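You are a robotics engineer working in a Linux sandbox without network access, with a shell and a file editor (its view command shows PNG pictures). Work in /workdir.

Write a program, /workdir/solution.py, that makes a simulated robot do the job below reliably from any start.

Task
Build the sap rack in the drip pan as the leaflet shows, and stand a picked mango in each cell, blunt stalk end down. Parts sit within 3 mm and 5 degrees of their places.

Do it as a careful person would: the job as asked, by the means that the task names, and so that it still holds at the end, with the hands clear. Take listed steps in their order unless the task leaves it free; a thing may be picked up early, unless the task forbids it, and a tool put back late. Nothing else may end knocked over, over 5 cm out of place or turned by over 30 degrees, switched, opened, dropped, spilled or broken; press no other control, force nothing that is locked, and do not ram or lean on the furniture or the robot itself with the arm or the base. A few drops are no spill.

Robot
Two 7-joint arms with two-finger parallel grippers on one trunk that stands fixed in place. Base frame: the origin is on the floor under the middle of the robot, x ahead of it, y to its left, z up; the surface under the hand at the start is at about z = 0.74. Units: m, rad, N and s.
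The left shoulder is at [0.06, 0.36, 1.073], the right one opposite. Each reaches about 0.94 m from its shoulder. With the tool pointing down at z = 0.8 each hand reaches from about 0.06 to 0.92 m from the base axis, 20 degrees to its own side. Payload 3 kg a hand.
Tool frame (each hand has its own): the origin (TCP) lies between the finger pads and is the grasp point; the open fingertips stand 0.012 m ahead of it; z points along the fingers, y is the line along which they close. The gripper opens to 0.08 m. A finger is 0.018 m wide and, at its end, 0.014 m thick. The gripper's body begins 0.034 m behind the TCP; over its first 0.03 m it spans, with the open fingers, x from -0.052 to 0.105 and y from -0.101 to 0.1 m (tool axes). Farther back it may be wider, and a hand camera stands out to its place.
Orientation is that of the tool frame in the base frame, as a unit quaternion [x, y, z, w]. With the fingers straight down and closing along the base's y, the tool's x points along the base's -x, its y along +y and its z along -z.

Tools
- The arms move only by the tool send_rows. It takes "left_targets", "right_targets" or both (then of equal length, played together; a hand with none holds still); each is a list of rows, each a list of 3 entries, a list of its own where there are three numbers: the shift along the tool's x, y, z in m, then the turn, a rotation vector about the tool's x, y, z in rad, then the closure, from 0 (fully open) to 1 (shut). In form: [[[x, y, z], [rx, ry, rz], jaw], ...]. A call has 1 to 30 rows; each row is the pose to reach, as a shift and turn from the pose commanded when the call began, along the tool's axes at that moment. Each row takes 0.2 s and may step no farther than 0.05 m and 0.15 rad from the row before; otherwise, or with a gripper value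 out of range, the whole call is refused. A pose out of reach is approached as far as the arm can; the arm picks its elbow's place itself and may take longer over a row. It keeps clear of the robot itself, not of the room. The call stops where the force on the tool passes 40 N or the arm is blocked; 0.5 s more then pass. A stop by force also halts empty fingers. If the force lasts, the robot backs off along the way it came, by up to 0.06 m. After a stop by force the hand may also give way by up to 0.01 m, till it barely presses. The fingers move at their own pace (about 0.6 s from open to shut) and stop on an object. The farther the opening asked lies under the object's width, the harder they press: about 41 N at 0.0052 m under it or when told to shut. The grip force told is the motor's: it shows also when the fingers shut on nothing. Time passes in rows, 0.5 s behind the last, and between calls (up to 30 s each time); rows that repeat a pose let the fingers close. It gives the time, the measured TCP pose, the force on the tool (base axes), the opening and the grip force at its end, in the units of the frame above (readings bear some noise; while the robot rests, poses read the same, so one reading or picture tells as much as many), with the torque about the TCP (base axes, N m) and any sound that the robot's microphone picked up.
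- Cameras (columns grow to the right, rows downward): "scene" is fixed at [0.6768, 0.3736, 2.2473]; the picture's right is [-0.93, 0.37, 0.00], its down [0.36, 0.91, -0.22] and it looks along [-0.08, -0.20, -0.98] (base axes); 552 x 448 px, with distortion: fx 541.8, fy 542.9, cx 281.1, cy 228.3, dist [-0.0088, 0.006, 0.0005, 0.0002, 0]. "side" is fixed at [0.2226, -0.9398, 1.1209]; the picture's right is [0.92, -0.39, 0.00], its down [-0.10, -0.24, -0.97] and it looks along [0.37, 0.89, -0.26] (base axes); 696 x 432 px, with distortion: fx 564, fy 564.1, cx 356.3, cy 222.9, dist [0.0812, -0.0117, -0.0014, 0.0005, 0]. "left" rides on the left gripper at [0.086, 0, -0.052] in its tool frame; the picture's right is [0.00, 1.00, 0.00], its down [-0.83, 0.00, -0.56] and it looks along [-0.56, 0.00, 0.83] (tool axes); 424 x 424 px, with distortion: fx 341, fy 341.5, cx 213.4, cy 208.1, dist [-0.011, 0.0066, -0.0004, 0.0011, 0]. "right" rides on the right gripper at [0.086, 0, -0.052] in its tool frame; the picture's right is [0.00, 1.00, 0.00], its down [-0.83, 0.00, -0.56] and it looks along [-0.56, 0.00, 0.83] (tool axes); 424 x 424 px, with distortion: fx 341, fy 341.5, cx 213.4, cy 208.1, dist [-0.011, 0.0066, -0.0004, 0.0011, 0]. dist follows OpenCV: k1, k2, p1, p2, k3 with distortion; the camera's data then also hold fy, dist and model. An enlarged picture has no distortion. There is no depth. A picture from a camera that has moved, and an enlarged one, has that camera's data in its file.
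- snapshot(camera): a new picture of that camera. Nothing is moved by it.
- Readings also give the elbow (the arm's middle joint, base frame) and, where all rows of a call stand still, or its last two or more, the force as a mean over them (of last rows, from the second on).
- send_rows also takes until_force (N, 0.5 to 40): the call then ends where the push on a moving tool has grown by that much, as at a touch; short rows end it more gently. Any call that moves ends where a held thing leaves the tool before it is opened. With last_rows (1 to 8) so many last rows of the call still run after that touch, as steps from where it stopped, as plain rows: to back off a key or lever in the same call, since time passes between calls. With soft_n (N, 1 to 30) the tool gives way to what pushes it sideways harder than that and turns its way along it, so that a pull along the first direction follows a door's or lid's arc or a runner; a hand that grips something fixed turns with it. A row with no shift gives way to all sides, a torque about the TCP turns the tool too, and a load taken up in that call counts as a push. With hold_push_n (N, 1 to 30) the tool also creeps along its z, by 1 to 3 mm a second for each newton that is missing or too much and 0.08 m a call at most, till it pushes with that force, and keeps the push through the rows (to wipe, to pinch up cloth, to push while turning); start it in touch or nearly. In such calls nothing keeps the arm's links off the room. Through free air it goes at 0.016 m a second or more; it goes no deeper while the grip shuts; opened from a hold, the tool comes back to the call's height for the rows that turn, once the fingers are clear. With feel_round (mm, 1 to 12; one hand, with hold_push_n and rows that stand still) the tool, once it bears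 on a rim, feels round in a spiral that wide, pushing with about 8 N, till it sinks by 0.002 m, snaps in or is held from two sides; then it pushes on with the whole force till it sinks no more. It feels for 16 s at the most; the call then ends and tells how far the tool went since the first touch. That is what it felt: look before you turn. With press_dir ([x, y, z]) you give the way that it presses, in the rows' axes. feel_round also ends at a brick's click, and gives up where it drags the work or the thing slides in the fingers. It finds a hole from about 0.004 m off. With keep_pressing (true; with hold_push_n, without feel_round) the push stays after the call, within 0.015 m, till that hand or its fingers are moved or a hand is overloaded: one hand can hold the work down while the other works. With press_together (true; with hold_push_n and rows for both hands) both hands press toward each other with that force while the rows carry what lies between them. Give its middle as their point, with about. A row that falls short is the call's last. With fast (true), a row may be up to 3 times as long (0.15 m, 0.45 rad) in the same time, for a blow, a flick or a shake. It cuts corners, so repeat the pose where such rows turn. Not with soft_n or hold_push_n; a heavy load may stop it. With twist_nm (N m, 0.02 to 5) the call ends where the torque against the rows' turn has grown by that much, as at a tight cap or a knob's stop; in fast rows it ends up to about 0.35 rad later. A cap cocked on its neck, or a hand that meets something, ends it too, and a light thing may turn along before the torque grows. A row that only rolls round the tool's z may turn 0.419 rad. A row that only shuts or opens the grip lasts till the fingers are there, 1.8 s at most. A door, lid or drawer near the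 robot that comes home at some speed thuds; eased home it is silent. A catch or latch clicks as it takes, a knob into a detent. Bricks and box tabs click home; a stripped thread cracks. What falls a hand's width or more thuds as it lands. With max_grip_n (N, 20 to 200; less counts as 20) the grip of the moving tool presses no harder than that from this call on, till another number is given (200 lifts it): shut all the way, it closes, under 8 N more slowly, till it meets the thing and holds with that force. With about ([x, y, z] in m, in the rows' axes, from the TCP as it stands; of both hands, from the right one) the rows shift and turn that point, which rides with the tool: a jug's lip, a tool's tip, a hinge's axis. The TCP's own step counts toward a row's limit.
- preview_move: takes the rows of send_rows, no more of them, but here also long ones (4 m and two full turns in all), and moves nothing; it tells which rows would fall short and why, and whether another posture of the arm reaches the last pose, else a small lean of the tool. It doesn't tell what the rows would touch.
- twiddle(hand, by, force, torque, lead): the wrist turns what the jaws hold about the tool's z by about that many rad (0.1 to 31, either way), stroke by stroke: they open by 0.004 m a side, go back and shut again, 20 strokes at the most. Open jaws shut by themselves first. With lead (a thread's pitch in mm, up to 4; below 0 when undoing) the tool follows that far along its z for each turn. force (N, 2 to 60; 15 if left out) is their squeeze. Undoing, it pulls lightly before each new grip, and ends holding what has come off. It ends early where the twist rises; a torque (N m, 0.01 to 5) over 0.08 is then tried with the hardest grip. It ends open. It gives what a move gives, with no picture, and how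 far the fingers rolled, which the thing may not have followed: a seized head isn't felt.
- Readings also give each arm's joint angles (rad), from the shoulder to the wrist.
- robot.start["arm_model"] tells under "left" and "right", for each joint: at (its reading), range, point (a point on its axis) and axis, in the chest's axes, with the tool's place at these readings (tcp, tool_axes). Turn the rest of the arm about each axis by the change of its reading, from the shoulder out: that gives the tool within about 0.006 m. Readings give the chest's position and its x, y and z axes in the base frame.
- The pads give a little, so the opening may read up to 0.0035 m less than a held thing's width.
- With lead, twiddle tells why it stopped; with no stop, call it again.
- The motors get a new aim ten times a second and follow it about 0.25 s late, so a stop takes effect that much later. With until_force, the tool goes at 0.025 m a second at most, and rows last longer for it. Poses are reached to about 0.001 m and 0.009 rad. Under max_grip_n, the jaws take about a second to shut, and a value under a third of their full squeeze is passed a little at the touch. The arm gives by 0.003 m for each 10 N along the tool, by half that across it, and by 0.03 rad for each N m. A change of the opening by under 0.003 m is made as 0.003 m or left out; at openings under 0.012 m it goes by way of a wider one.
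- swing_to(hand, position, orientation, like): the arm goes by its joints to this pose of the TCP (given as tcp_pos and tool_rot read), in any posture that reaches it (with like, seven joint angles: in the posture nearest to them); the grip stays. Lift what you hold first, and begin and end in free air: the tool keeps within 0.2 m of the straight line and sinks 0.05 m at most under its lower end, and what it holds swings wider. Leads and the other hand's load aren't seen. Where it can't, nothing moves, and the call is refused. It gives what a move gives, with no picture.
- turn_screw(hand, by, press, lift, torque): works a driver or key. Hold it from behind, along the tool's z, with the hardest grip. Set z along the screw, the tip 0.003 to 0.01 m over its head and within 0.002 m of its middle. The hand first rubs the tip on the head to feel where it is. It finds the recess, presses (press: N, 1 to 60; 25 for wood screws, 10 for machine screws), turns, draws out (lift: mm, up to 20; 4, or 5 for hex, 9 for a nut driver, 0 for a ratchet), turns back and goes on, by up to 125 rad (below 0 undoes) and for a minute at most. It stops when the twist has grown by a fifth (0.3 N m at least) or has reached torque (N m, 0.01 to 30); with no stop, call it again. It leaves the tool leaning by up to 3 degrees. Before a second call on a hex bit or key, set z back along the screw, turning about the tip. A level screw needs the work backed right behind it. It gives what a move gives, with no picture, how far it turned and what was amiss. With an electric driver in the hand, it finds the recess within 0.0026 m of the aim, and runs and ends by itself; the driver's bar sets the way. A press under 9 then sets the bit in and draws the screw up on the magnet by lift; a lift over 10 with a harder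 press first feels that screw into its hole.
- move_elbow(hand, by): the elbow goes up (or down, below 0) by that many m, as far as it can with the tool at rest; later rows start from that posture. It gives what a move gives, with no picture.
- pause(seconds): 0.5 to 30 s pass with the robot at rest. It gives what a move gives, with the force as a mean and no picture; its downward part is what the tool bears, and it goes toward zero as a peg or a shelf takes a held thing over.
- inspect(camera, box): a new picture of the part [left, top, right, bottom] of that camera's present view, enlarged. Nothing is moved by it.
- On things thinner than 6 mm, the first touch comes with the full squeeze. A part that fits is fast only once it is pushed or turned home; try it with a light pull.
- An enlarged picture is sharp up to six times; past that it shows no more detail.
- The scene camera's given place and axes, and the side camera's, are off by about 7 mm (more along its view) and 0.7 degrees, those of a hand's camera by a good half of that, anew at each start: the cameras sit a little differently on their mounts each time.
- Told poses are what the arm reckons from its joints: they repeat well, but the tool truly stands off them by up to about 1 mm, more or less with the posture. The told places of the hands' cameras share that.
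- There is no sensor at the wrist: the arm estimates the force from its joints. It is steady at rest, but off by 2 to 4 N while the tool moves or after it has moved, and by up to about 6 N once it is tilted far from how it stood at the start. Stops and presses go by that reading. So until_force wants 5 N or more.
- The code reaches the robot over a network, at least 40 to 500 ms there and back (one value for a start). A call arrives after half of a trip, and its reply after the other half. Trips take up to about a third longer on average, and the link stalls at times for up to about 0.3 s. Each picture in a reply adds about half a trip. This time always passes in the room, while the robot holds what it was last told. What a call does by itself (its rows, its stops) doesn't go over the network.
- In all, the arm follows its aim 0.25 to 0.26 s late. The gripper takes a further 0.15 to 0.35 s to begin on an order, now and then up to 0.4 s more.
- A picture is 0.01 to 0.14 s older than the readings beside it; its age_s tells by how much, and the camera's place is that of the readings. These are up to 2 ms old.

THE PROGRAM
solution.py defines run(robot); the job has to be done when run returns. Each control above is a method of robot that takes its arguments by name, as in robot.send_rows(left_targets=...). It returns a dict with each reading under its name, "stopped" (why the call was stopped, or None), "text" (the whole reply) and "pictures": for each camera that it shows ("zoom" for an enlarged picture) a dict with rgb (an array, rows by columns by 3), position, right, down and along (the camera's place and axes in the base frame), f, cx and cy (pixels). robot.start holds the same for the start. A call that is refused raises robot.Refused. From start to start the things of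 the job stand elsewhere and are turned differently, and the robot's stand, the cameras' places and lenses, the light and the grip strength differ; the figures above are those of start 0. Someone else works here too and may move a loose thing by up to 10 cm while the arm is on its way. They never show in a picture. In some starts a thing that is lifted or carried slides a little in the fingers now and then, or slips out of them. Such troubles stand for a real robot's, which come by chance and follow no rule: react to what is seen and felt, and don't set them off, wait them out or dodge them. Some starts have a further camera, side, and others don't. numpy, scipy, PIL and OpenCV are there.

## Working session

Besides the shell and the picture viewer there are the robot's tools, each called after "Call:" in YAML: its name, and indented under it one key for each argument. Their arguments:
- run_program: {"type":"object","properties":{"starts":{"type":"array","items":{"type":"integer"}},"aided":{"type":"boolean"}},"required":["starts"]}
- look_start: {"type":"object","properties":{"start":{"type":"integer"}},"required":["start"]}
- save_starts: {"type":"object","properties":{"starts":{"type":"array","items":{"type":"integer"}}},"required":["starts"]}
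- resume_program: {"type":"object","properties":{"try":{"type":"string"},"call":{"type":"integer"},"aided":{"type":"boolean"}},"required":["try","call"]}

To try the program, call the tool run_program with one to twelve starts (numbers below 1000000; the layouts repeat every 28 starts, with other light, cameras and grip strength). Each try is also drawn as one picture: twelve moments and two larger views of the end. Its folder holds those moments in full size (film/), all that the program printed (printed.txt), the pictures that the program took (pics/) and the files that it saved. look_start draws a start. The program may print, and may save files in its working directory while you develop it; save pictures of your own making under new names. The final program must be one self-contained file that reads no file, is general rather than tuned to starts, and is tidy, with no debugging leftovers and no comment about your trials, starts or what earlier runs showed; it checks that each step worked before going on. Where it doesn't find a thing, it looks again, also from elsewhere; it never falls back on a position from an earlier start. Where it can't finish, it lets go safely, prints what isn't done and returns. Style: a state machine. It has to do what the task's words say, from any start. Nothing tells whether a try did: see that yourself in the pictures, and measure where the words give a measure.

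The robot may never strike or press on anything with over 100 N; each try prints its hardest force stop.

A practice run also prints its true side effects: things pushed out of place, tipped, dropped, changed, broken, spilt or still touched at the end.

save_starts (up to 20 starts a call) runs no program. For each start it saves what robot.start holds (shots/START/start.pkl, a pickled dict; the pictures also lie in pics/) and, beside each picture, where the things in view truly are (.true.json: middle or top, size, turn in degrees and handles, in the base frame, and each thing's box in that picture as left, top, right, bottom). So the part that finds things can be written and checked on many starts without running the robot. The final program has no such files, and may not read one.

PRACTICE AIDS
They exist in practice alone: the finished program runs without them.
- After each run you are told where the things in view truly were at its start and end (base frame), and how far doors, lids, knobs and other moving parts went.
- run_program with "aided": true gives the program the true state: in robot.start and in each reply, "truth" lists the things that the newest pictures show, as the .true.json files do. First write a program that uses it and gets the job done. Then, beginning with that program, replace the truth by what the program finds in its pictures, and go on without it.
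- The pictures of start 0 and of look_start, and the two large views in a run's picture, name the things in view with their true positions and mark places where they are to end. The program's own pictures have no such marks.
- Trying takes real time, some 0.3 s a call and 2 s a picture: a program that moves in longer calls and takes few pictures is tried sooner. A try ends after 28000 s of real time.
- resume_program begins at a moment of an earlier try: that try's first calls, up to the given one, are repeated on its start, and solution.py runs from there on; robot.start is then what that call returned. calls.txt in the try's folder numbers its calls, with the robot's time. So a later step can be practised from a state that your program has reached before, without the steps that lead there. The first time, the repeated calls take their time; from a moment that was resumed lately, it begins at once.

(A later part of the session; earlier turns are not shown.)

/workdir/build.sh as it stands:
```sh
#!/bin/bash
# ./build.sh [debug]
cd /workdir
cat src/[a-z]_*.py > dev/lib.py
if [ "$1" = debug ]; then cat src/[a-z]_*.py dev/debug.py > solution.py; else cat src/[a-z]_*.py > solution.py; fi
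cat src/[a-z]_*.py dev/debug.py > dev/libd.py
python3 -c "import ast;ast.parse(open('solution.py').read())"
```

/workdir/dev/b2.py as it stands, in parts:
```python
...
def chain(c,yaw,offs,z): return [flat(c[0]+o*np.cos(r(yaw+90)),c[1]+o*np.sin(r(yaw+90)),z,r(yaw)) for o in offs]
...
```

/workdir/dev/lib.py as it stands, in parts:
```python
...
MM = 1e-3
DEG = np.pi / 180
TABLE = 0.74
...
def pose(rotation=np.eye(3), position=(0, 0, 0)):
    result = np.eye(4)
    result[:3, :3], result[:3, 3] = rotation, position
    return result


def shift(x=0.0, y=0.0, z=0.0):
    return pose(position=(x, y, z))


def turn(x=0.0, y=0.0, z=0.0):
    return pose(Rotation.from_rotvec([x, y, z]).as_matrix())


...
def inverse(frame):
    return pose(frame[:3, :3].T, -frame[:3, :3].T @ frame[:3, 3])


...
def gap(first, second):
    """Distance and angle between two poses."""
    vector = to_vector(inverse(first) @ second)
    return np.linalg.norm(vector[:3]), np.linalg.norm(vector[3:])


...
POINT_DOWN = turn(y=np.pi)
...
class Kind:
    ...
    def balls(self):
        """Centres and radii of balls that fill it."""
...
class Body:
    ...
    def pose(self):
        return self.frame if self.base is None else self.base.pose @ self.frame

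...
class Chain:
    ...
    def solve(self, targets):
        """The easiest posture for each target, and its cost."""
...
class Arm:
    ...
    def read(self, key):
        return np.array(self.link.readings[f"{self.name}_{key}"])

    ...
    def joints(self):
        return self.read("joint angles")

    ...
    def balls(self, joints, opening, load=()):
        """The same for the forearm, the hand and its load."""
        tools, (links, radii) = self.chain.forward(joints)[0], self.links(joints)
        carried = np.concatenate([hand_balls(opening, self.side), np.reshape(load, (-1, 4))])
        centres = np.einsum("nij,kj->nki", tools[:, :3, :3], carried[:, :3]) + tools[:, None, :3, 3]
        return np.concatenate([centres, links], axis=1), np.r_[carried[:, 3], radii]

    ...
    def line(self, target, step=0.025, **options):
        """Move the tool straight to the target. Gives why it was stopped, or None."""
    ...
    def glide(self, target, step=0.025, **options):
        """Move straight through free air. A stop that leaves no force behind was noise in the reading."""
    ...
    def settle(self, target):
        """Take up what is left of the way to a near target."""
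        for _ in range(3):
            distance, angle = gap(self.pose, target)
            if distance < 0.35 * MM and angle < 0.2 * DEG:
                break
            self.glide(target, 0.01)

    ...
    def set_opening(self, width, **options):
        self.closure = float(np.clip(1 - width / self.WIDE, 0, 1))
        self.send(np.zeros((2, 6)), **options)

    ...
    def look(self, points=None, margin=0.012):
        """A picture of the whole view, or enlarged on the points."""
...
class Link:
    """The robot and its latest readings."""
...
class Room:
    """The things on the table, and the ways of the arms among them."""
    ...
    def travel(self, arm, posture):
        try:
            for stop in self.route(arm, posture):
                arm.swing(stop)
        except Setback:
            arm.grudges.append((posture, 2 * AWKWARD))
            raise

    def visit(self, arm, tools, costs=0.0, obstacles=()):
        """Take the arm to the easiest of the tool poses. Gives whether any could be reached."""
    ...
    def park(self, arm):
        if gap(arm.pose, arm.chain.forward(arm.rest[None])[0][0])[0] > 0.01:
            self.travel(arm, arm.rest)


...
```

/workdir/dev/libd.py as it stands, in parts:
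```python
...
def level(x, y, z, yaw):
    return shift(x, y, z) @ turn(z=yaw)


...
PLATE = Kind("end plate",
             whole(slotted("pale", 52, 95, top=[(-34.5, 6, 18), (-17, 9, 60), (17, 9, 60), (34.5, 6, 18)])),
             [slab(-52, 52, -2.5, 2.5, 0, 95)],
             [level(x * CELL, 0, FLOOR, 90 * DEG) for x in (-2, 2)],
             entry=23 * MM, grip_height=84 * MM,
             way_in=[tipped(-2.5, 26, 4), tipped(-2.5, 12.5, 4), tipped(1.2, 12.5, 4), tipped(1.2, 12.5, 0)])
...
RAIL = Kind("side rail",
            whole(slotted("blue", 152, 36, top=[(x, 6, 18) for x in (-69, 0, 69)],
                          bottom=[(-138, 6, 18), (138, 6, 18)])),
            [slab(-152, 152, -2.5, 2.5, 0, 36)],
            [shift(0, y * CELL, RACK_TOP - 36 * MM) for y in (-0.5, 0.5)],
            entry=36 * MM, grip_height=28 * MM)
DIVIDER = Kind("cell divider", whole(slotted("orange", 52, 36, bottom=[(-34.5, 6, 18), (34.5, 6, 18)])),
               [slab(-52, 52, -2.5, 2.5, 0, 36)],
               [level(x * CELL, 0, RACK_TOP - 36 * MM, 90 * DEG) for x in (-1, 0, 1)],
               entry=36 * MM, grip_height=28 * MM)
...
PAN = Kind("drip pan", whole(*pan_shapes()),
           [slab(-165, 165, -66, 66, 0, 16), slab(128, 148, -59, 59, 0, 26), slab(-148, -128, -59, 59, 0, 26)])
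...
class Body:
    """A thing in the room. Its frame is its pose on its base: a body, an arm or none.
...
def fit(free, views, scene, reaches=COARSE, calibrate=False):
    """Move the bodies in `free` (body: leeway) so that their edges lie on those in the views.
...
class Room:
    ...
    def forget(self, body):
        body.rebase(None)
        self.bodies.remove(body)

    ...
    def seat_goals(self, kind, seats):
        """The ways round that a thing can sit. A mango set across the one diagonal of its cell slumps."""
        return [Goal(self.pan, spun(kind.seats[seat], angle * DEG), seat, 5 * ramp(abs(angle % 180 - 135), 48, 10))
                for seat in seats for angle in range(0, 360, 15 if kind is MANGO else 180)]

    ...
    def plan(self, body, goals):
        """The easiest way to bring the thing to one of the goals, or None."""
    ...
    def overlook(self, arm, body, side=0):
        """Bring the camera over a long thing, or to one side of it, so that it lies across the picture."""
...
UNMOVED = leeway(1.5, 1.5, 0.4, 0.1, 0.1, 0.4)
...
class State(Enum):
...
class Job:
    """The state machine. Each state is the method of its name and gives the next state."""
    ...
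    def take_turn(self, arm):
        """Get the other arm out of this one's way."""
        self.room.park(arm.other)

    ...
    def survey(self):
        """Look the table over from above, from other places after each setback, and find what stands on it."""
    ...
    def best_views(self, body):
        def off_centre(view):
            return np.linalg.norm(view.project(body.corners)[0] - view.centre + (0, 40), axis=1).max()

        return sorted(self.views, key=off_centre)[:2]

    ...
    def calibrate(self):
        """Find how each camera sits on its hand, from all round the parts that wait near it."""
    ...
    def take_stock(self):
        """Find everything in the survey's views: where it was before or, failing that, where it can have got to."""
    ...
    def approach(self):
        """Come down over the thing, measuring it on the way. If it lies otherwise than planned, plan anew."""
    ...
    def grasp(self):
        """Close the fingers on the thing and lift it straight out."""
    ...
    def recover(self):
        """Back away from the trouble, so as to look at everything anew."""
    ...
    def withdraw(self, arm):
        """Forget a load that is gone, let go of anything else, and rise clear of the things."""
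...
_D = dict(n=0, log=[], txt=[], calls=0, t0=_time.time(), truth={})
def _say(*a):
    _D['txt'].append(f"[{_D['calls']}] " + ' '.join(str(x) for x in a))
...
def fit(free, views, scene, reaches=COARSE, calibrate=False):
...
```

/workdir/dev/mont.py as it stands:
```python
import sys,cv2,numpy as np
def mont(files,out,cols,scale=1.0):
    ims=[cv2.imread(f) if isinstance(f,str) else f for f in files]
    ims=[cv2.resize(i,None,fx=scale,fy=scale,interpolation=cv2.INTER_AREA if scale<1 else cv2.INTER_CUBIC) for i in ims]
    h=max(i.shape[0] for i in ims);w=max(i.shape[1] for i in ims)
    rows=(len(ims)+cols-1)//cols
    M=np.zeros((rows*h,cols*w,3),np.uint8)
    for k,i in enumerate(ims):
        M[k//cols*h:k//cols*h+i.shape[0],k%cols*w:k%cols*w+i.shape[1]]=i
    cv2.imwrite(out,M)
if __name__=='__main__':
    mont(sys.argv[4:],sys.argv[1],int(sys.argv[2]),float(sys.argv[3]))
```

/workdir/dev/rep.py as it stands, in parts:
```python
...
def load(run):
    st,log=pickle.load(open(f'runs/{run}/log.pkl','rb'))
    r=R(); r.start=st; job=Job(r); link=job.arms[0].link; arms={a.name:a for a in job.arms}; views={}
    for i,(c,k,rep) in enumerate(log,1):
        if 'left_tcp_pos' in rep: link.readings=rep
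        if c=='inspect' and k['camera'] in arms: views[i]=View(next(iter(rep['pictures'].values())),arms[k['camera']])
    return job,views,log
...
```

```bash
cd /workdir; cat dev/feas.py; cat dev/rp.py; cat dev/rep.py; cat dev/m11.py; python3 - <<'E'
import json,glob
f=sorted(glob.glob('shots/0/pics/*scene*.true.json'))[0]
T=json.load(open(f))
for t in (T if isinstance(T,list) else T.get('things',T)): print({k:v for k,v in t.items() if k in ('name','centre','yaw','size')})
E
```

```text
# offline planning feasibility from truth
from lib import *
import pickle,json,sys,time
np.set_printoptions(precision=2,suppress=True,linewidth=200)
class R: pass
def world(s):
    r=R(); r.start=pickle.load(open(f'shots/{s}/start.pkl','rb')); job=Job(r)
    th={}
    for cam in('scene','side','left','right'):
        try:
            for t in json.load(open(f'shots/{s}/pics/000_{cam}.true.json'))['things']: th[(t['name'],tuple(t['centre']))]=t
        except FileNotFoundError: pass
    T=list(th.values()); g=lambda n:[t for t in T if t['name']==n]
    t=g('drip pan')[0]; B=job.room.bodies
    B.append(Body(PAN,level(*t['centre'][:2],TABLE,t['yaw']*DEG)))
    for kind,n,first in((STAND,'plate stand','end plate'),(REST,'rail rest','bearer rod')):
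        p=g(first)[0]; yaw=p['yaw']*DEG
        if g(n): t=g(n)[0]
        else:
            ps=g(first)+g('cell divider' if kind is STAND else 'side rail'); t=dict(centre=np.mean([q['centre'] for q in ps],0))
        F=level(*t['centre'][:2],TABLE,yaw)
        if apply(inverse(F),p['centre'])[1]>0: F=F@HALF_TURN
        b=Body(kind,F); b.riders=[Body(k,f,b) for k,f in STORES[kind]]; B+= [b]+b.riders
    for t in g('picked mango'): B.append(Body(MANGO,lying_mango(*t['centre'][:2],t['yaw']*DEG,False)))
    return job,r
if __name__=='__main__':
  for s in map(int,sys.argv[1:]):
    job,r=world(s); out=[]; t0=time.time()
    far=max(b.pose[0,3] for b in job.room.bodies if abs(b.pose[1,3])<0.2)
    job.room.bodies.append(Body(LEAFLET,level(max(far+0.053,0.82),0.03,TABLE,-np.pi/2)))
    job.doubtful=[b for k in LEAFLET_ORDER for b in job.room.loose(k)]
    for _ in range(20):
        try: st=job.choose()
        except Setback as e: out.append(str(e)); break
        if st is not State.APPROACH: break
        p=job.plan; tool=p.goal.pose@p.grip.frame
        out.append(f"{p.body.kind.name.split()[-1][:3]}{str(p.goal.seat)[0]}{p.arm.name[0]}:{p.cost:.0f}")
        p.body.rebase(p.goal.base); p.body.pose=p.goal.resting; p.body.seat=p.goal.seat; job.doubtful=[b for b in job.doubtful if b is not p.body]
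    print(s,f'{time.time()-t0:.0f}s',' '.join(out),flush=True)
# compact report of runs:  python3 dev/rp.py 023
import sys,glob,re
for d in sorted(sum((glob.glob(f'runs/{p}*') for p in sys.argv[1:]),[]),key=lambda d:(d[:8],int(d.split('start')[1]))):
    try: L=open(d+'/debug.txt').read().split('\n')
    except FileNotFoundError: print(d,'no debug'); continue
    out=[];state=''
    for l in L:
        n=re.match(r'\[(\d+)\]',l); n=n.group(1) if n else ''
        if '== ' in l: state=l.split()[2]
        if ' plan ' in l:
            m=re.search(r'plan (\w)\w+ (?:\w+ )?(\w+) seat (\w+) cost ([\d.]+) lean (-?\d+) x (-?\d+) camx (\S+) az (-?\d+)',l)
            out.append(f'{m[2][:3]}{m[3][0]}{m[1]}'+(f'({m[5]},{m[6]},{"up" if m[7][0]=="-" else "un"},az{m[8]})' if m[2]=='mango' else ''))
        elif 'SETBACK' in l: out.append(f'!![{n}]{l.split("SETBACK")[1][:60]}!!')
        elif 'REFUSED' in l: out.append(f'ref[{n}]')
        elif 'stopped:' in l: out.append(f'~{state[:3]}')
        elif 'lean' in l and 'in pan' in l: out.append('L'+l.split('lean')[1].strip())
        elif 'OFFSEAT' in l: out.append(f'<[{n}]{l.split(chr(93),1)[1]}>')
        elif 'NOWATCH' in l: out.append('NOWATCH')
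        elif 'Traceback' in l: out.append('CRASH')
        elif 'NOTE' in l: out.append(f'<[{n}]{l.split("NOTE")[1]}>')
        elif 'TRUTH' in l: out.append('T:'+','.join(re.findall(r'mango [^;]* (t\d+ h\d+)',l)))
        elif re.search(r'fit\d+ ',l) and state in('carry','insert'):
            m=re.search(r'fit(\d+) (?:\w+ )?(\w+) share ([\d.]+) moved \[([^]]*)\]',l); v=[float(x) for x in m[4].split()]
            if max(map(abs,v[:3]))>2.5 or max(map(abs,v[3:]))>4 or float(m[3])<(0.25 if m[2]=='rod' else 0.42): out.append(f'{{f{m[1]} {m[2][:3]} {m[3]} '+','.join(f'{x:.0f}' for x in v)+'}')
    print(d[5:],' '.join(out)); print()
# offline: rebuild Views from a run's log
import sys; sys.path.insert(0,'/workdir/dev')
from lib import *
import pickle
from mont import mont
np.set_printoptions(precision=2,suppress=True,linewidth=200)
def v6(T):
    v=to_vector(T); return np.r_[v[:3]/MM,v[3:]/DEG]
class R: pass
def load(run):
    st,log=pickle.load(open(f'runs/{run}/log.pkl','rb'))
    r=R(); r.start=st; job=Job(r); link=job.arms[0].link; arms={a.name:a for a in job.arms}; views={}
    for i,(c,k,rep) in enumerate(log,1):
        if 'left_tcp_pos' in rep: link.readings=rep
        if c=='inspect' and k['camera'] in arms: views[i]=View(next(iter(rep['pictures'].values())),arms[k['camera']])
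    return job,views,log
class Replay:
    """A robot that gives the logged replies in order."""
    class Refused(Exception): pass
    def __init__(s,run):
        s.start,s.log=pickle.load(open(f'runs/{run}/log.pkl','rb')); s.i=0
    def __getattr__(s,name):
        def f(**k):
            while s.log[s.i][0]!=name and name=='inspect':
                s.i+=1
            if s.log[s.i][0]!=name: return next(r for c,_,r in s.log[s.i::-1] if 'left_tcp_pos' in r and c!='inspect')
            s.i+=1; return s.log[s.i-1][2]
        return f
def overlay(view,bodies,scene=(),fingers=False,scale=2):
    im=cv2.resize(np.ascontiguousarray(view.picture['rgb'][...,::-1]),None,fx=scale,fy=scale,interpolation=cv2.INTER_CUBIC)
    scene=list(scene)+[b for body in bodies for b in [body]+body.riders if b not in scene]
    sc=view.screens(scene)
    items=[(sh,view.place_of(b)@l,sc) for b in bodies for sh,l in b.pieces(without=bodies)]
    if fingers: items.append((finger_shape(view.opening)[0],view.tool,[]))
    for shape,fr,sc in items:
        e=view.edges(shape,fr,sc); m=view.match(shape,fr,sc,0.6*MM)
        if m is None: continue
        for p,o,g in zip(e[1],e[3],m.confirmed):
            cv2.circle(im,tuple(int(round(x)) for x in (p+0.5)*scale-0.5),1 if scale>1 else 0,((0,255,0) if g else (0,0,255)) if o else (255,255,0),-1)
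    return im

KINDS={k.name:k for k in (PLATE,ROD,RAIL,DIVIDER,MANGO,PAN,STAND,REST,LEAFLET)}; KINDS['mango*']=GRIPPED_MANGO
_cache={}
def refit(run,n):
    """job, free, views, scene as they were before fit number n of a run."""
    if run not in _cache:
        _cache.clear(); _cache[run]=pickle.load(open(f'runs/{run}/log.pkl','rb')),pickle.load(open(f'runs/{run}/fits.pkl','rb'))
    (st,log),fits=_cache[run]; F=fits[n]
    r=R(); r.start=st; job=Job(r); link=job.arms[0].link; arms={a.name:a for a in job.arms}
    for a in job.arms: a.mount,a.cast=F['arms'][a.name]
    def at(i):
        link.readings=next((rep for c,k,rep in log[i-1::-1] if 'left_tcp_pos' in rep),st)
    def view(i):
        at(i); v=View(next(iter(log[i-1][2]['pictures'].values())),arms[log[i-1][1]['camera']]); at(F['call']); return v
    views=[]
    for i,told in F['views']:
        v=view(i); v.told=v.tool=told; views.append(v)
    B=[Body(KINDS[k],f) for k,f,_,_ in F['bodies']]
    for b,(_,_,base,seat) in zip(B,F['bodies']):
        b.seat=seat
        if base is not None: b.base=arms[base] if isinstance(base,str) else B[base]; b.base.riders.append(b)
    job.room.bodies=B; job.view=view; job.log=log
    return job,{B[i]:l for i,l in F['free'].items()},views,B
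# python3 dev/m11.py run:fit ... -> full-size overlays of all views (after the fit)
import sys; sys.path.insert(0,'/workdir/dev')
from rep import *
ims=[]
for a in sys.argv[1:]:
    run,n=a.split(':')
    job,free,views,B=refit(run,int(n))
    r=fit(free,views,B); print(a,[(b.kind.name,round(s,2)) for b,s in r.items()])
    show=[b for b in free if b.kind is not PAN] or list(free)
    for v in views:
        ims.append(overlay(v,show,B))
while len(ims)%2: ims.append(0*ims[0])
cv2.imwrite('/tmp/a.png',np.vstack([np.hstack(ims[k:k+2]) for k in range(0,len(ims),2)]))
{'name': 'drip pan', 'centre': [0.527, 0.002, 0.753], 'size': [0.33, 0.132, 0.026], 'yaw': 78.0}
{'name': 'end plate', 'centre': [0.5, -0.352, 0.795], 'size': [0.104, 0.005, 0.095], 'yaw': 35.0}
{'name': 'end plate', 'centre': [0.524, -0.387, 0.795], 'size': [0.104, 0.005, 0.095], 'yaw': 35.0}
{'name': 'cell divider', 'centre': [0.428, -0.249, 0.766], 'size': [0.104, 0.005, 0.036], 'yaw': 35.0}
{'name': 'cell divider', 'centre': [0.452, -0.283, 0.766], 'size': [0.104, 0.005, 0.036], 'yaw': 35.0}
{'name': 'cell divider', 'centre': [0.476, -0.318, 0.766], 'size': [0.104, 0.005, 0.036], 'yaw': 35.0}
{'name': 'bearer rod', 'centre': [0.566, 0.362, 0.761], 'size': [0.293, 0.014, 0.014], 'yaw': -88.0}
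{'name': 'side rail', 'centre': [0.65, 0.365, 0.766], 'size': [0.304, 0.005, 0.036], 'yaw': -88.0}
{'name': 'bearer rod', 'centre': [0.608, 0.363, 0.761], 'size': [0.293, 0.014, 0.014], 'yaw': -88.0}
{'name': 'side rail', 'centre': [0.692, 0.367, 0.766], 'size': [0.304, 0.005, 0.036], 'yaw': -88.0}
{'name': 'picked mango', 'centre': [0.695, -0.232, 0.763], 'size': [0.118, 0.056, 0.05], 'yaw': 1.0}
{'name': 'picked mango', 'centre': [0.677, -0.324, 0.763], 'size': [0.118, 0.056, 0.05], 'yaw': -5.0}
{'name': 'picked mango', 'centre': [0.732, -0.422, 0.763], 'size': [0.118, 0.056, 0.05], 'yaw': 17.0}
{'name': 'picked mango', 'centre': [0.688, 0.05, 0.763], 'size': [0.118, 0.056, 0.05], 'yaw': -91.0}
{'name': 'rail rest', 'centre': [0.629, 0.364, 0.751], 'size': [0.232, 0.164, 0.022], 'yaw': -88.0}
{'name': 'plate stand', 'centre': [0.476, -0.318, 0.75], 'size': [0.21, 0.07, 0.02], 'yaw': -55.0}
```

View /workdir/start0/pics/000_scene.png

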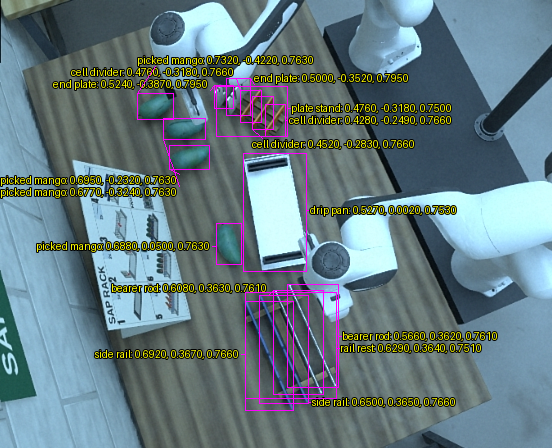

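```bash
cd /workdir; cp -r src /tmp/src_030; cp solution.py /tmp/solution_030_debug.py
cat > dev/x2.py <<'E'


def run(robot):
    np.set_printoptions(precision=1, suppress=True)
    link = Link(robot); right, left = link.arms
    room = Room(link.arms)
    room.park(right)
    left.set_opening(0.045)
    for lean in (0, 20, 35, 45, -45):
        T = shift(0.38, 0.22, TABLE) @ turn(z=90 * DEG) @ turn(y=lean * DEG) @ POINT_DOWN
        if not room.visit(left, [shift(z=0.1) @ T]): print('no', lean); continue
        left.glide(shift(z=0.02) @ T); left.settle(shift(z=0.02) @ T)
        zs = []
        for z in np.arange(15, 7.9, -0.5):
            left.line(shift(z=z * MM) @ T, 2 * MM)
            zs.append((round((left.pose[2, 3] - TABLE) / MM, 1), round(float(left.read('force')[2]), 1)))
            if abs(zs[-1][1] - zs[0][1]) > 7: break
        print('lean', lean, *[f'{a}:{b}' for a, b in zs[:1] + zs[-6:]])
        left.glide(shift(z=0.1) @ T)
    # hand-over closeness
    for xh, lh, xt, lt in ((40, 0, 0, 12),):
        gh = shift(xh * MM, 0, 18 * MM) @ turn(z=-lh * DEG) @ turn(x=90 * DEG) @ shift(z=-10 * MM)
        gt = shift(xt * MM, 0, 28 * MM) @ turn(y=-lt * DEG) @ POINT_DOWN
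        best = []
        for yaw, roll, f1, f2 in product(range(0, 360, 30), (0, 20, 45, 70), (0, 1), (0, 1)):
            M = shift(0.55, 0, 1.05) @ turn(z=yaw * DEG) @ turn(x=roll * DEG)
            a, b = M @ gh @ turn(z=np.pi * f1), M @ gt @ turn(z=np.pi * f2)
            if (inverse(M) @ a)[0, 0] < 0 or (inverse(M) @ b)[0, 0] > 0: continue
            best.append((left.chain.solve(a[None])[1][0] + right.chain.solve(b[None])[1][0], yaw, roll, a, b))
        c, yaw, roll, a, b = min(best, key=lambda r: r[0]); print('meet', round(c, 1), yaw, roll)
        room.travel(left, left.chain.solve(a[None])[0][0]); left.settle(a)
        right.set_opening(0.025)
        for back in (0.12, 0.16, 0.2, 0.25):
            try: room.travel(right, right.chain.solve((b @ shift(z=-back))[None])[0][0]); print('swung', back); break
            except Setback as e: print(back, str(e)[:100])
        for back in (0.1, 0.05, 0.02, 0):
            s = right.line(b @ shift(z=-back), 0.01); print(back, s, np.array(gap(right.pose, b @ shift(z=-back))) * 1e3, np.array(gap(left.pose, a)) * 1e3)
        def apart():
            (p,), r = left.balls(left.joints[None], left.opening); (q,), s = right.balls(right.joints[None], right.opening)
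            return (np.linalg.norm(p[:, None] - q, axis=-1) - r[:, None] - s).min() / MM
        robot.snapshot(camera='scene'); right.look()
        for dx in (0, 3, 6, 9, 12, 15):
            t = b @ shift(-dx * MM)
            s = right.line(t, 0.002, until_force=8); print('closer', dx, s, round(gap(right.pose, t)[0] * 1e3, 1), round(apart(), 1))
            if s: break
        print(link.readings['text'][:300])
        right.line(b @ shift(z=-0.1), 0.01)
E
./build.sh; cat dev/lib.py dev/x2.py > solution.py
```

```text
(no output)
```

Call:
run_program:
  starts: [0]
  aided: true

```text
start 0: the program crashed; ended at 51 s after 38 calls; force stops 4, the hardest at 42 N; side effects: none; picture: runs/031_start0/film.png
truly, at the start (base frame, m): drip pan middle [0.527, 0.002, 0.753], turned 78.0 degrees; end plate middle [0.5, -0.352, 0.795], turned 35.0 degrees; end plate middle [0.524, -0.387, 0.795], turned 35.0 degrees; cell divider middle [0.428, -0.249, 0.766], turned 35.0 degrees; cell divider middle [0.452, -0.283, 0.766], turned 35.0 degrees; cell divider middle [0.476, -0.318, 0.766], turned 35.0 degrees; bearer rod middle [0.566, 0.362, 0.761], turned -88.0 degrees; side rail middle [0.65, 0.365, 0.766], turned -88.0 degrees; bearer rod middle [0.608, 0.363, 0.761], turned -88.0 degrees; side rail middle [0.692, 0.367, 0.766], turned -88.0 degrees; picked mango middle [0.695, -0.232, 0.763], turned 1.0 degrees; picked mango middle [0.677, -0.324, 0.763], turned -5.0 degrees; picked mango middle [0.732, -0.422, 0.763], turned 17.0 degrees; picked mango middle [0.688, 0.05, 0.763], turned -91.0 degrees; rail rest middle [0.629, 0.364, 0.751], turned -88.0 degrees; plate stand middle [0.476, -0.318, 0.75], turned -55.0 degrees
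truly, at the end (base frame, m): drip pan middle [0.527, 0.002, 0.753], turned 78.0 degrees; end plate middle [0.5, -0.352, 0.795], turned 35.0 degrees; end plate middle [0.524, -0.387, 0.795], turned 35.0 degrees; cell divider middle [0.428, -0.249, 0.766], turned 35.0 degrees; cell divider middle [0.452, -0.283, 0.766], turned 35.0 degrees; cell divider middle [0.476, -0.318, 0.766], turned 35.0 degrees; bearer rod middle [0.566, 0.362, 0.761], turned -88.0 degrees; side rail middle [0.65, 0.365, 0.766], turned -88.0 degrees; bearer rod middle [0.608, 0.363, 0.761], turned -88.0 degrees; side rail middle [0.692, 0.367, 0.766], turned -88.0 degrees; picked mango middle [0.695, -0.232, 0.763], turned 1.0 degrees; picked mango middle [0.677, -0.324, 0.763], turned -5.0 degrees; picked mango middle [0.732, -0.422, 0.763], turned 17.0 degrees; picked mango middle [0.688, 0.05, 0.763], turned -91.0 degrees; rail rest middle [0.629, 0.364, 0.751], turned -88.0 degrees
no 0
lean 20 15.0:0.6 15.0:0.6 15.1:0.5 14.7:0.3 14.5:3.4 14.5:10.7
lean 35 15.6:2.0 15.6:2.0 15.3:1.9 15.1:4.8 15.1:12.4
lean 45 15.3:1.3 15.3:1.3 14.8:4.4 15.1:4.6 15.0:11.9
Traceback (most recent call last):
  File "solution.py", line 1996, in run
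    left.glide(shift(z=0.02) @ T); left.settle(shift(z=0.02) @ T)
    ~~~~~~~~~~^^^^^^^^^^^^^^^^^^^
  File "solution.py", line 990, in glide
    raise Setback(f"the {self.name} hand did not get to its goal: {stopped or 'it fell short'}")
<run_path>.Setback: the left hand did not get to its goal: stopped in row 1 (left hand): the force on the tool passed its limit at 42 N (the readings are from after the stop); the commanded pose is now the measured one
```

```bash
cd /workdir
python3 - <<'E'
s=open('dev/x2.py').read()
s=s.replace("for lean in (0, 20, 35, 45, -45):","for lean in ():")
open('dev/x2.py','w').write(s)
E
cat dev/lib.py dev/x2.py > solution.py
```

```text
(no output)
```

Call:
run_program:
  starts: [0]
  aided: true

```text
start 0: the program ran to its end; ended at 37 s after 23 calls; force stops 0; side effects: none; picture: runs/032_start0/film.png
truly, at the start (base frame, m): drip pan middle [0.527, 0.002, 0.753], turned 78.0 degrees; end plate middle [0.5, -0.352, 0.795], turned 35.0 degrees; end plate middle [0.524, -0.387, 0.795], turned 35.0 degrees; cell divider middle [0.428, -0.249, 0.766], turned 35.0 degrees; cell divider middle [0.452, -0.283, 0.766], turned 35.0 degrees; cell divider middle [0.476, -0.318, 0.766], turned 35.0 degrees; bearer rod middle [0.566, 0.362, 0.761], turned -88.0 degrees; side rail middle [0.65, 0.365, 0.766], turned -88.0 degrees; bearer rod middle [0.608, 0.363, 0.761], turned -88.0 degrees; side rail middle [0.692, 0.367, 0.766], turned -88.0 degrees; picked mango middle [0.695, -0.232, 0.763], turned 1.0 degrees; picked mango middle [0.677, -0.324, 0.763], turned -5.0 degrees; picked mango middle [0.732, -0.422, 0.763], turned 17.0 degrees; picked mango middle [0.688, 0.05, 0.763], turned -91.0 degrees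; rail rest middle [0.629, 0.364, 0.751], turned -88.0 degrees; plate stand middle [0.476, -0.318, 0.75], turned -55.0 degrees
truly, at the end (base frame, m): drip pan middle [0.527, 0.002, 0.753], turned 78.0 degrees; end plate middle [0.5, -0.352, 0.795], turned 35.0 degrees; end plate middle [0.524, -0.387, 0.795], turned 35.0 degrees; cell divider middle [0.428, -0.249, 0.766], turned 35.0 degrees; cell divider middle [0.452, -0.283, 0.766], turned 35.0 degrees; cell divider middle [0.476, -0.318, 0.766], turned 35.0 degrees; bearer rod middle [0.566, 0.362, 0.761], turned -88.0 degrees; side rail middle [0.65, 0.365, 0.766], turned -88.0 degrees; bearer rod middle [0.608, 0.363, 0.761], turned -88.0 degrees; side rail middle [0.692, 0.367, 0.766], turned -88.0 degrees; picked mango middle [0.695, -0.232, 0.763], turned 1.0 degrees; picked mango middle [0.677, -0.324, 0.763], turned -5.0 degrees; picked mango middle [0.732, -0.422, 0.763], turned 17.0 degrees; picked mango middle [0.688, 0.05, 0.763], turned -91.0 degrees; leaflet middle [0.928, -0.02, 0.873], turned -96.0 degrees
meet 0.6 60 70
swung 0.12
0.1 None [1.2 3.5] [0.7 5.4]
0.05 None [0.7 3.5] [0.9 5.4]
0.02 None [1.  6.2] [0.9 5.4]
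0 None [0.9 5.4] [0.9 5.4]
closer 0 None 1.0 -1.6
closer 3 None 0.6 -0.8
closer 6 None 0.9 0.5
closer 9 None 0.9 2.4
closer 12 None 1.2 2.6
closer 15 None 1.5 2.4
time: 33.9
left_tcp_pos: [0.5835, 0.0307, 1.0661]
left_tool_rot: [0.849, 0.497, 0.081, 0.157]
left_force: [2.8, 5.7, 2.6]
left_wrist_torque: [-0.77, 0.34, 0.21]
left_gripper_width: 0.045
left_grip_force: 0.0
left_joint angles: [0.305, 0.066, 0.258, 2.119, -0.026, 0.604, -1.504]
left_elbow: [0.1501,
```

```bash
cd /workdir; ls runs/032_start0 runs/032_start0/pics runs/032_start0/film; cat runs/032_start0/calls.txt | cut -c1-150 | tail -12
```

```text
runs/032_start0:
calls.txt
film
film.png
pics
printed.txt
solution.py

runs/032_start0/film:
00_0s.png
01_8s.png
02_8s.png
03_15s.png
04_20s.png
05_20s.png
06_26s.png
07_26s.png
08_27s.png
09_33s.png
10_33s.png
11_37s.png

runs/032_start0/pics:
000_left.json
000_left.png
000_right.json
000_right.png
000_scene.json
000_scene.png
000_side.json
000_side.png
019_scene.json
019_scene.png
020_zoom.json
020_zoom.png
12 24.1 s send_rows
13 25.6 s send_rows
14 26.7 s send_rows
15 26.9 s snapshot
16 27.2 s inspect
17 28.3 s send_rows
18 29.4 s send_rows
19 30.5 s send_rows
20 31.6 s send_rows
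21 32.7 s send_rows
22 33.9 s send_rows
23 36.9 s send_rows
```

View /workdir/runs/032_start0/film.png

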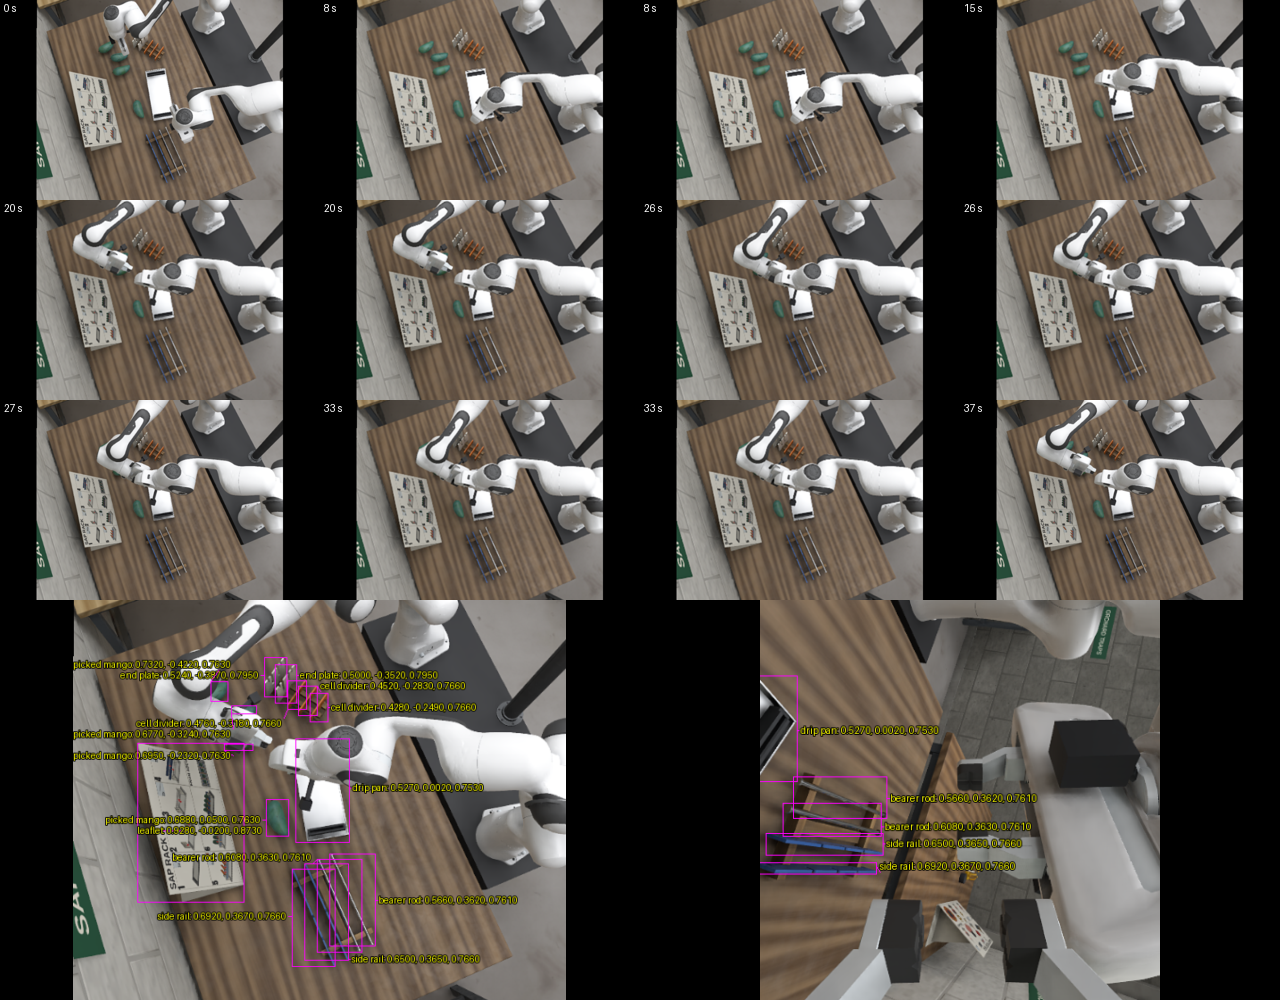

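```bash
cd /workdir
cat > dev/x3.py <<'E'


def run(robot):
    rng = np.random.default_rng(int(abs(robot.start['left_tcp_pos'][0] + robot.start['right_tcp_pos'][1]) * 1e4))
    job = Job(robot); room = job.room
    try:
        job.survey(); job.calibrate(); job.take_stock()
        for kind, mode in ((DIVIDER, 'store'), (RAIL, 'store'), (PLATE, 'goal'), (PLATE, 'store'), (RAIL, 'way')):
            try:
                loose = room.loose(kind); body = loose[rng.integers(len(loose))]
                job.plan = room.plan(body, room.seat_goals(kind, [0, 1]))
                if not job.plan or job.approach() is not State.GRASP: continue
                job.grasp(); arm = job.plan.arm
                if mode == 'store':
                    arm.glide(shift(z=-rng.uniform(0, 0.07)) @ arm.pose @ shift(y=rng.choice([-1, 1]) * rng.uniform(4, 9) * MM))
                else:
                    q = job.plan.over_goal if mode == 'goal' else arm.joints + (job.plan.over_goal - arm.joints) * rng.uniform(0.3, 0.7)
                    room.travel(arm, q)
                    if mode == 'goal': arm.glide(arm.pose @ shift(y=rng.choice([-1, 1]) * rng.uniform(3, 9) * MM))
                arm.set_opening(0.02); room.forget(body); job.withdraw(arm)
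            except Setback as e:
                _say('SETBACK', e); job.recover()
        job.setbacks = 1
        job.survey()
        _say('SURVEY', [v.call for v in job.views])
        T = robot.snapshot(camera='scene')['truth']
        out = []
        for t in T:
            if t['name'] in ('end plate', 'side rail', 'cell divider') and t.get('tilt', 0) > 12:
                b = Body(PAN, level(*t['centre'][:2], TABLE, t['yaw'] * DEG))
                arm = max(job.arms, key=lambda arm: arm.side * b.pose[1, 3]); job.take_turn(arm)
                views = [arm.look() for side in (-1, 0, 1) if room.overlook(arm, b, side)]
                out.append((t, [v.call for v in views]))
        print([(t['name'][-5:], t['tilt'], t['foot_top_z']) for t, _ in out])
        fit({job.pan: UNMOVED}, job.best_views(job.pan), room.bodies)
        _pickle.dump((out, [v.call for v in job.views], _D['n']), open('strays.pkl', 'wb'))
    finally:
        open('debug.txt', 'w').write('\n'.join(_D['txt']) + '\n')
        _pickle.dump((robot.start, _D['log']), open('log.pkl', 'wb'))
        _pickle.dump(_D.get('fits'), open('fits.pkl', 'wb'))
E
cat dev/libd.py dev/x3.py > solution.py
```

```text
(no output)
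```

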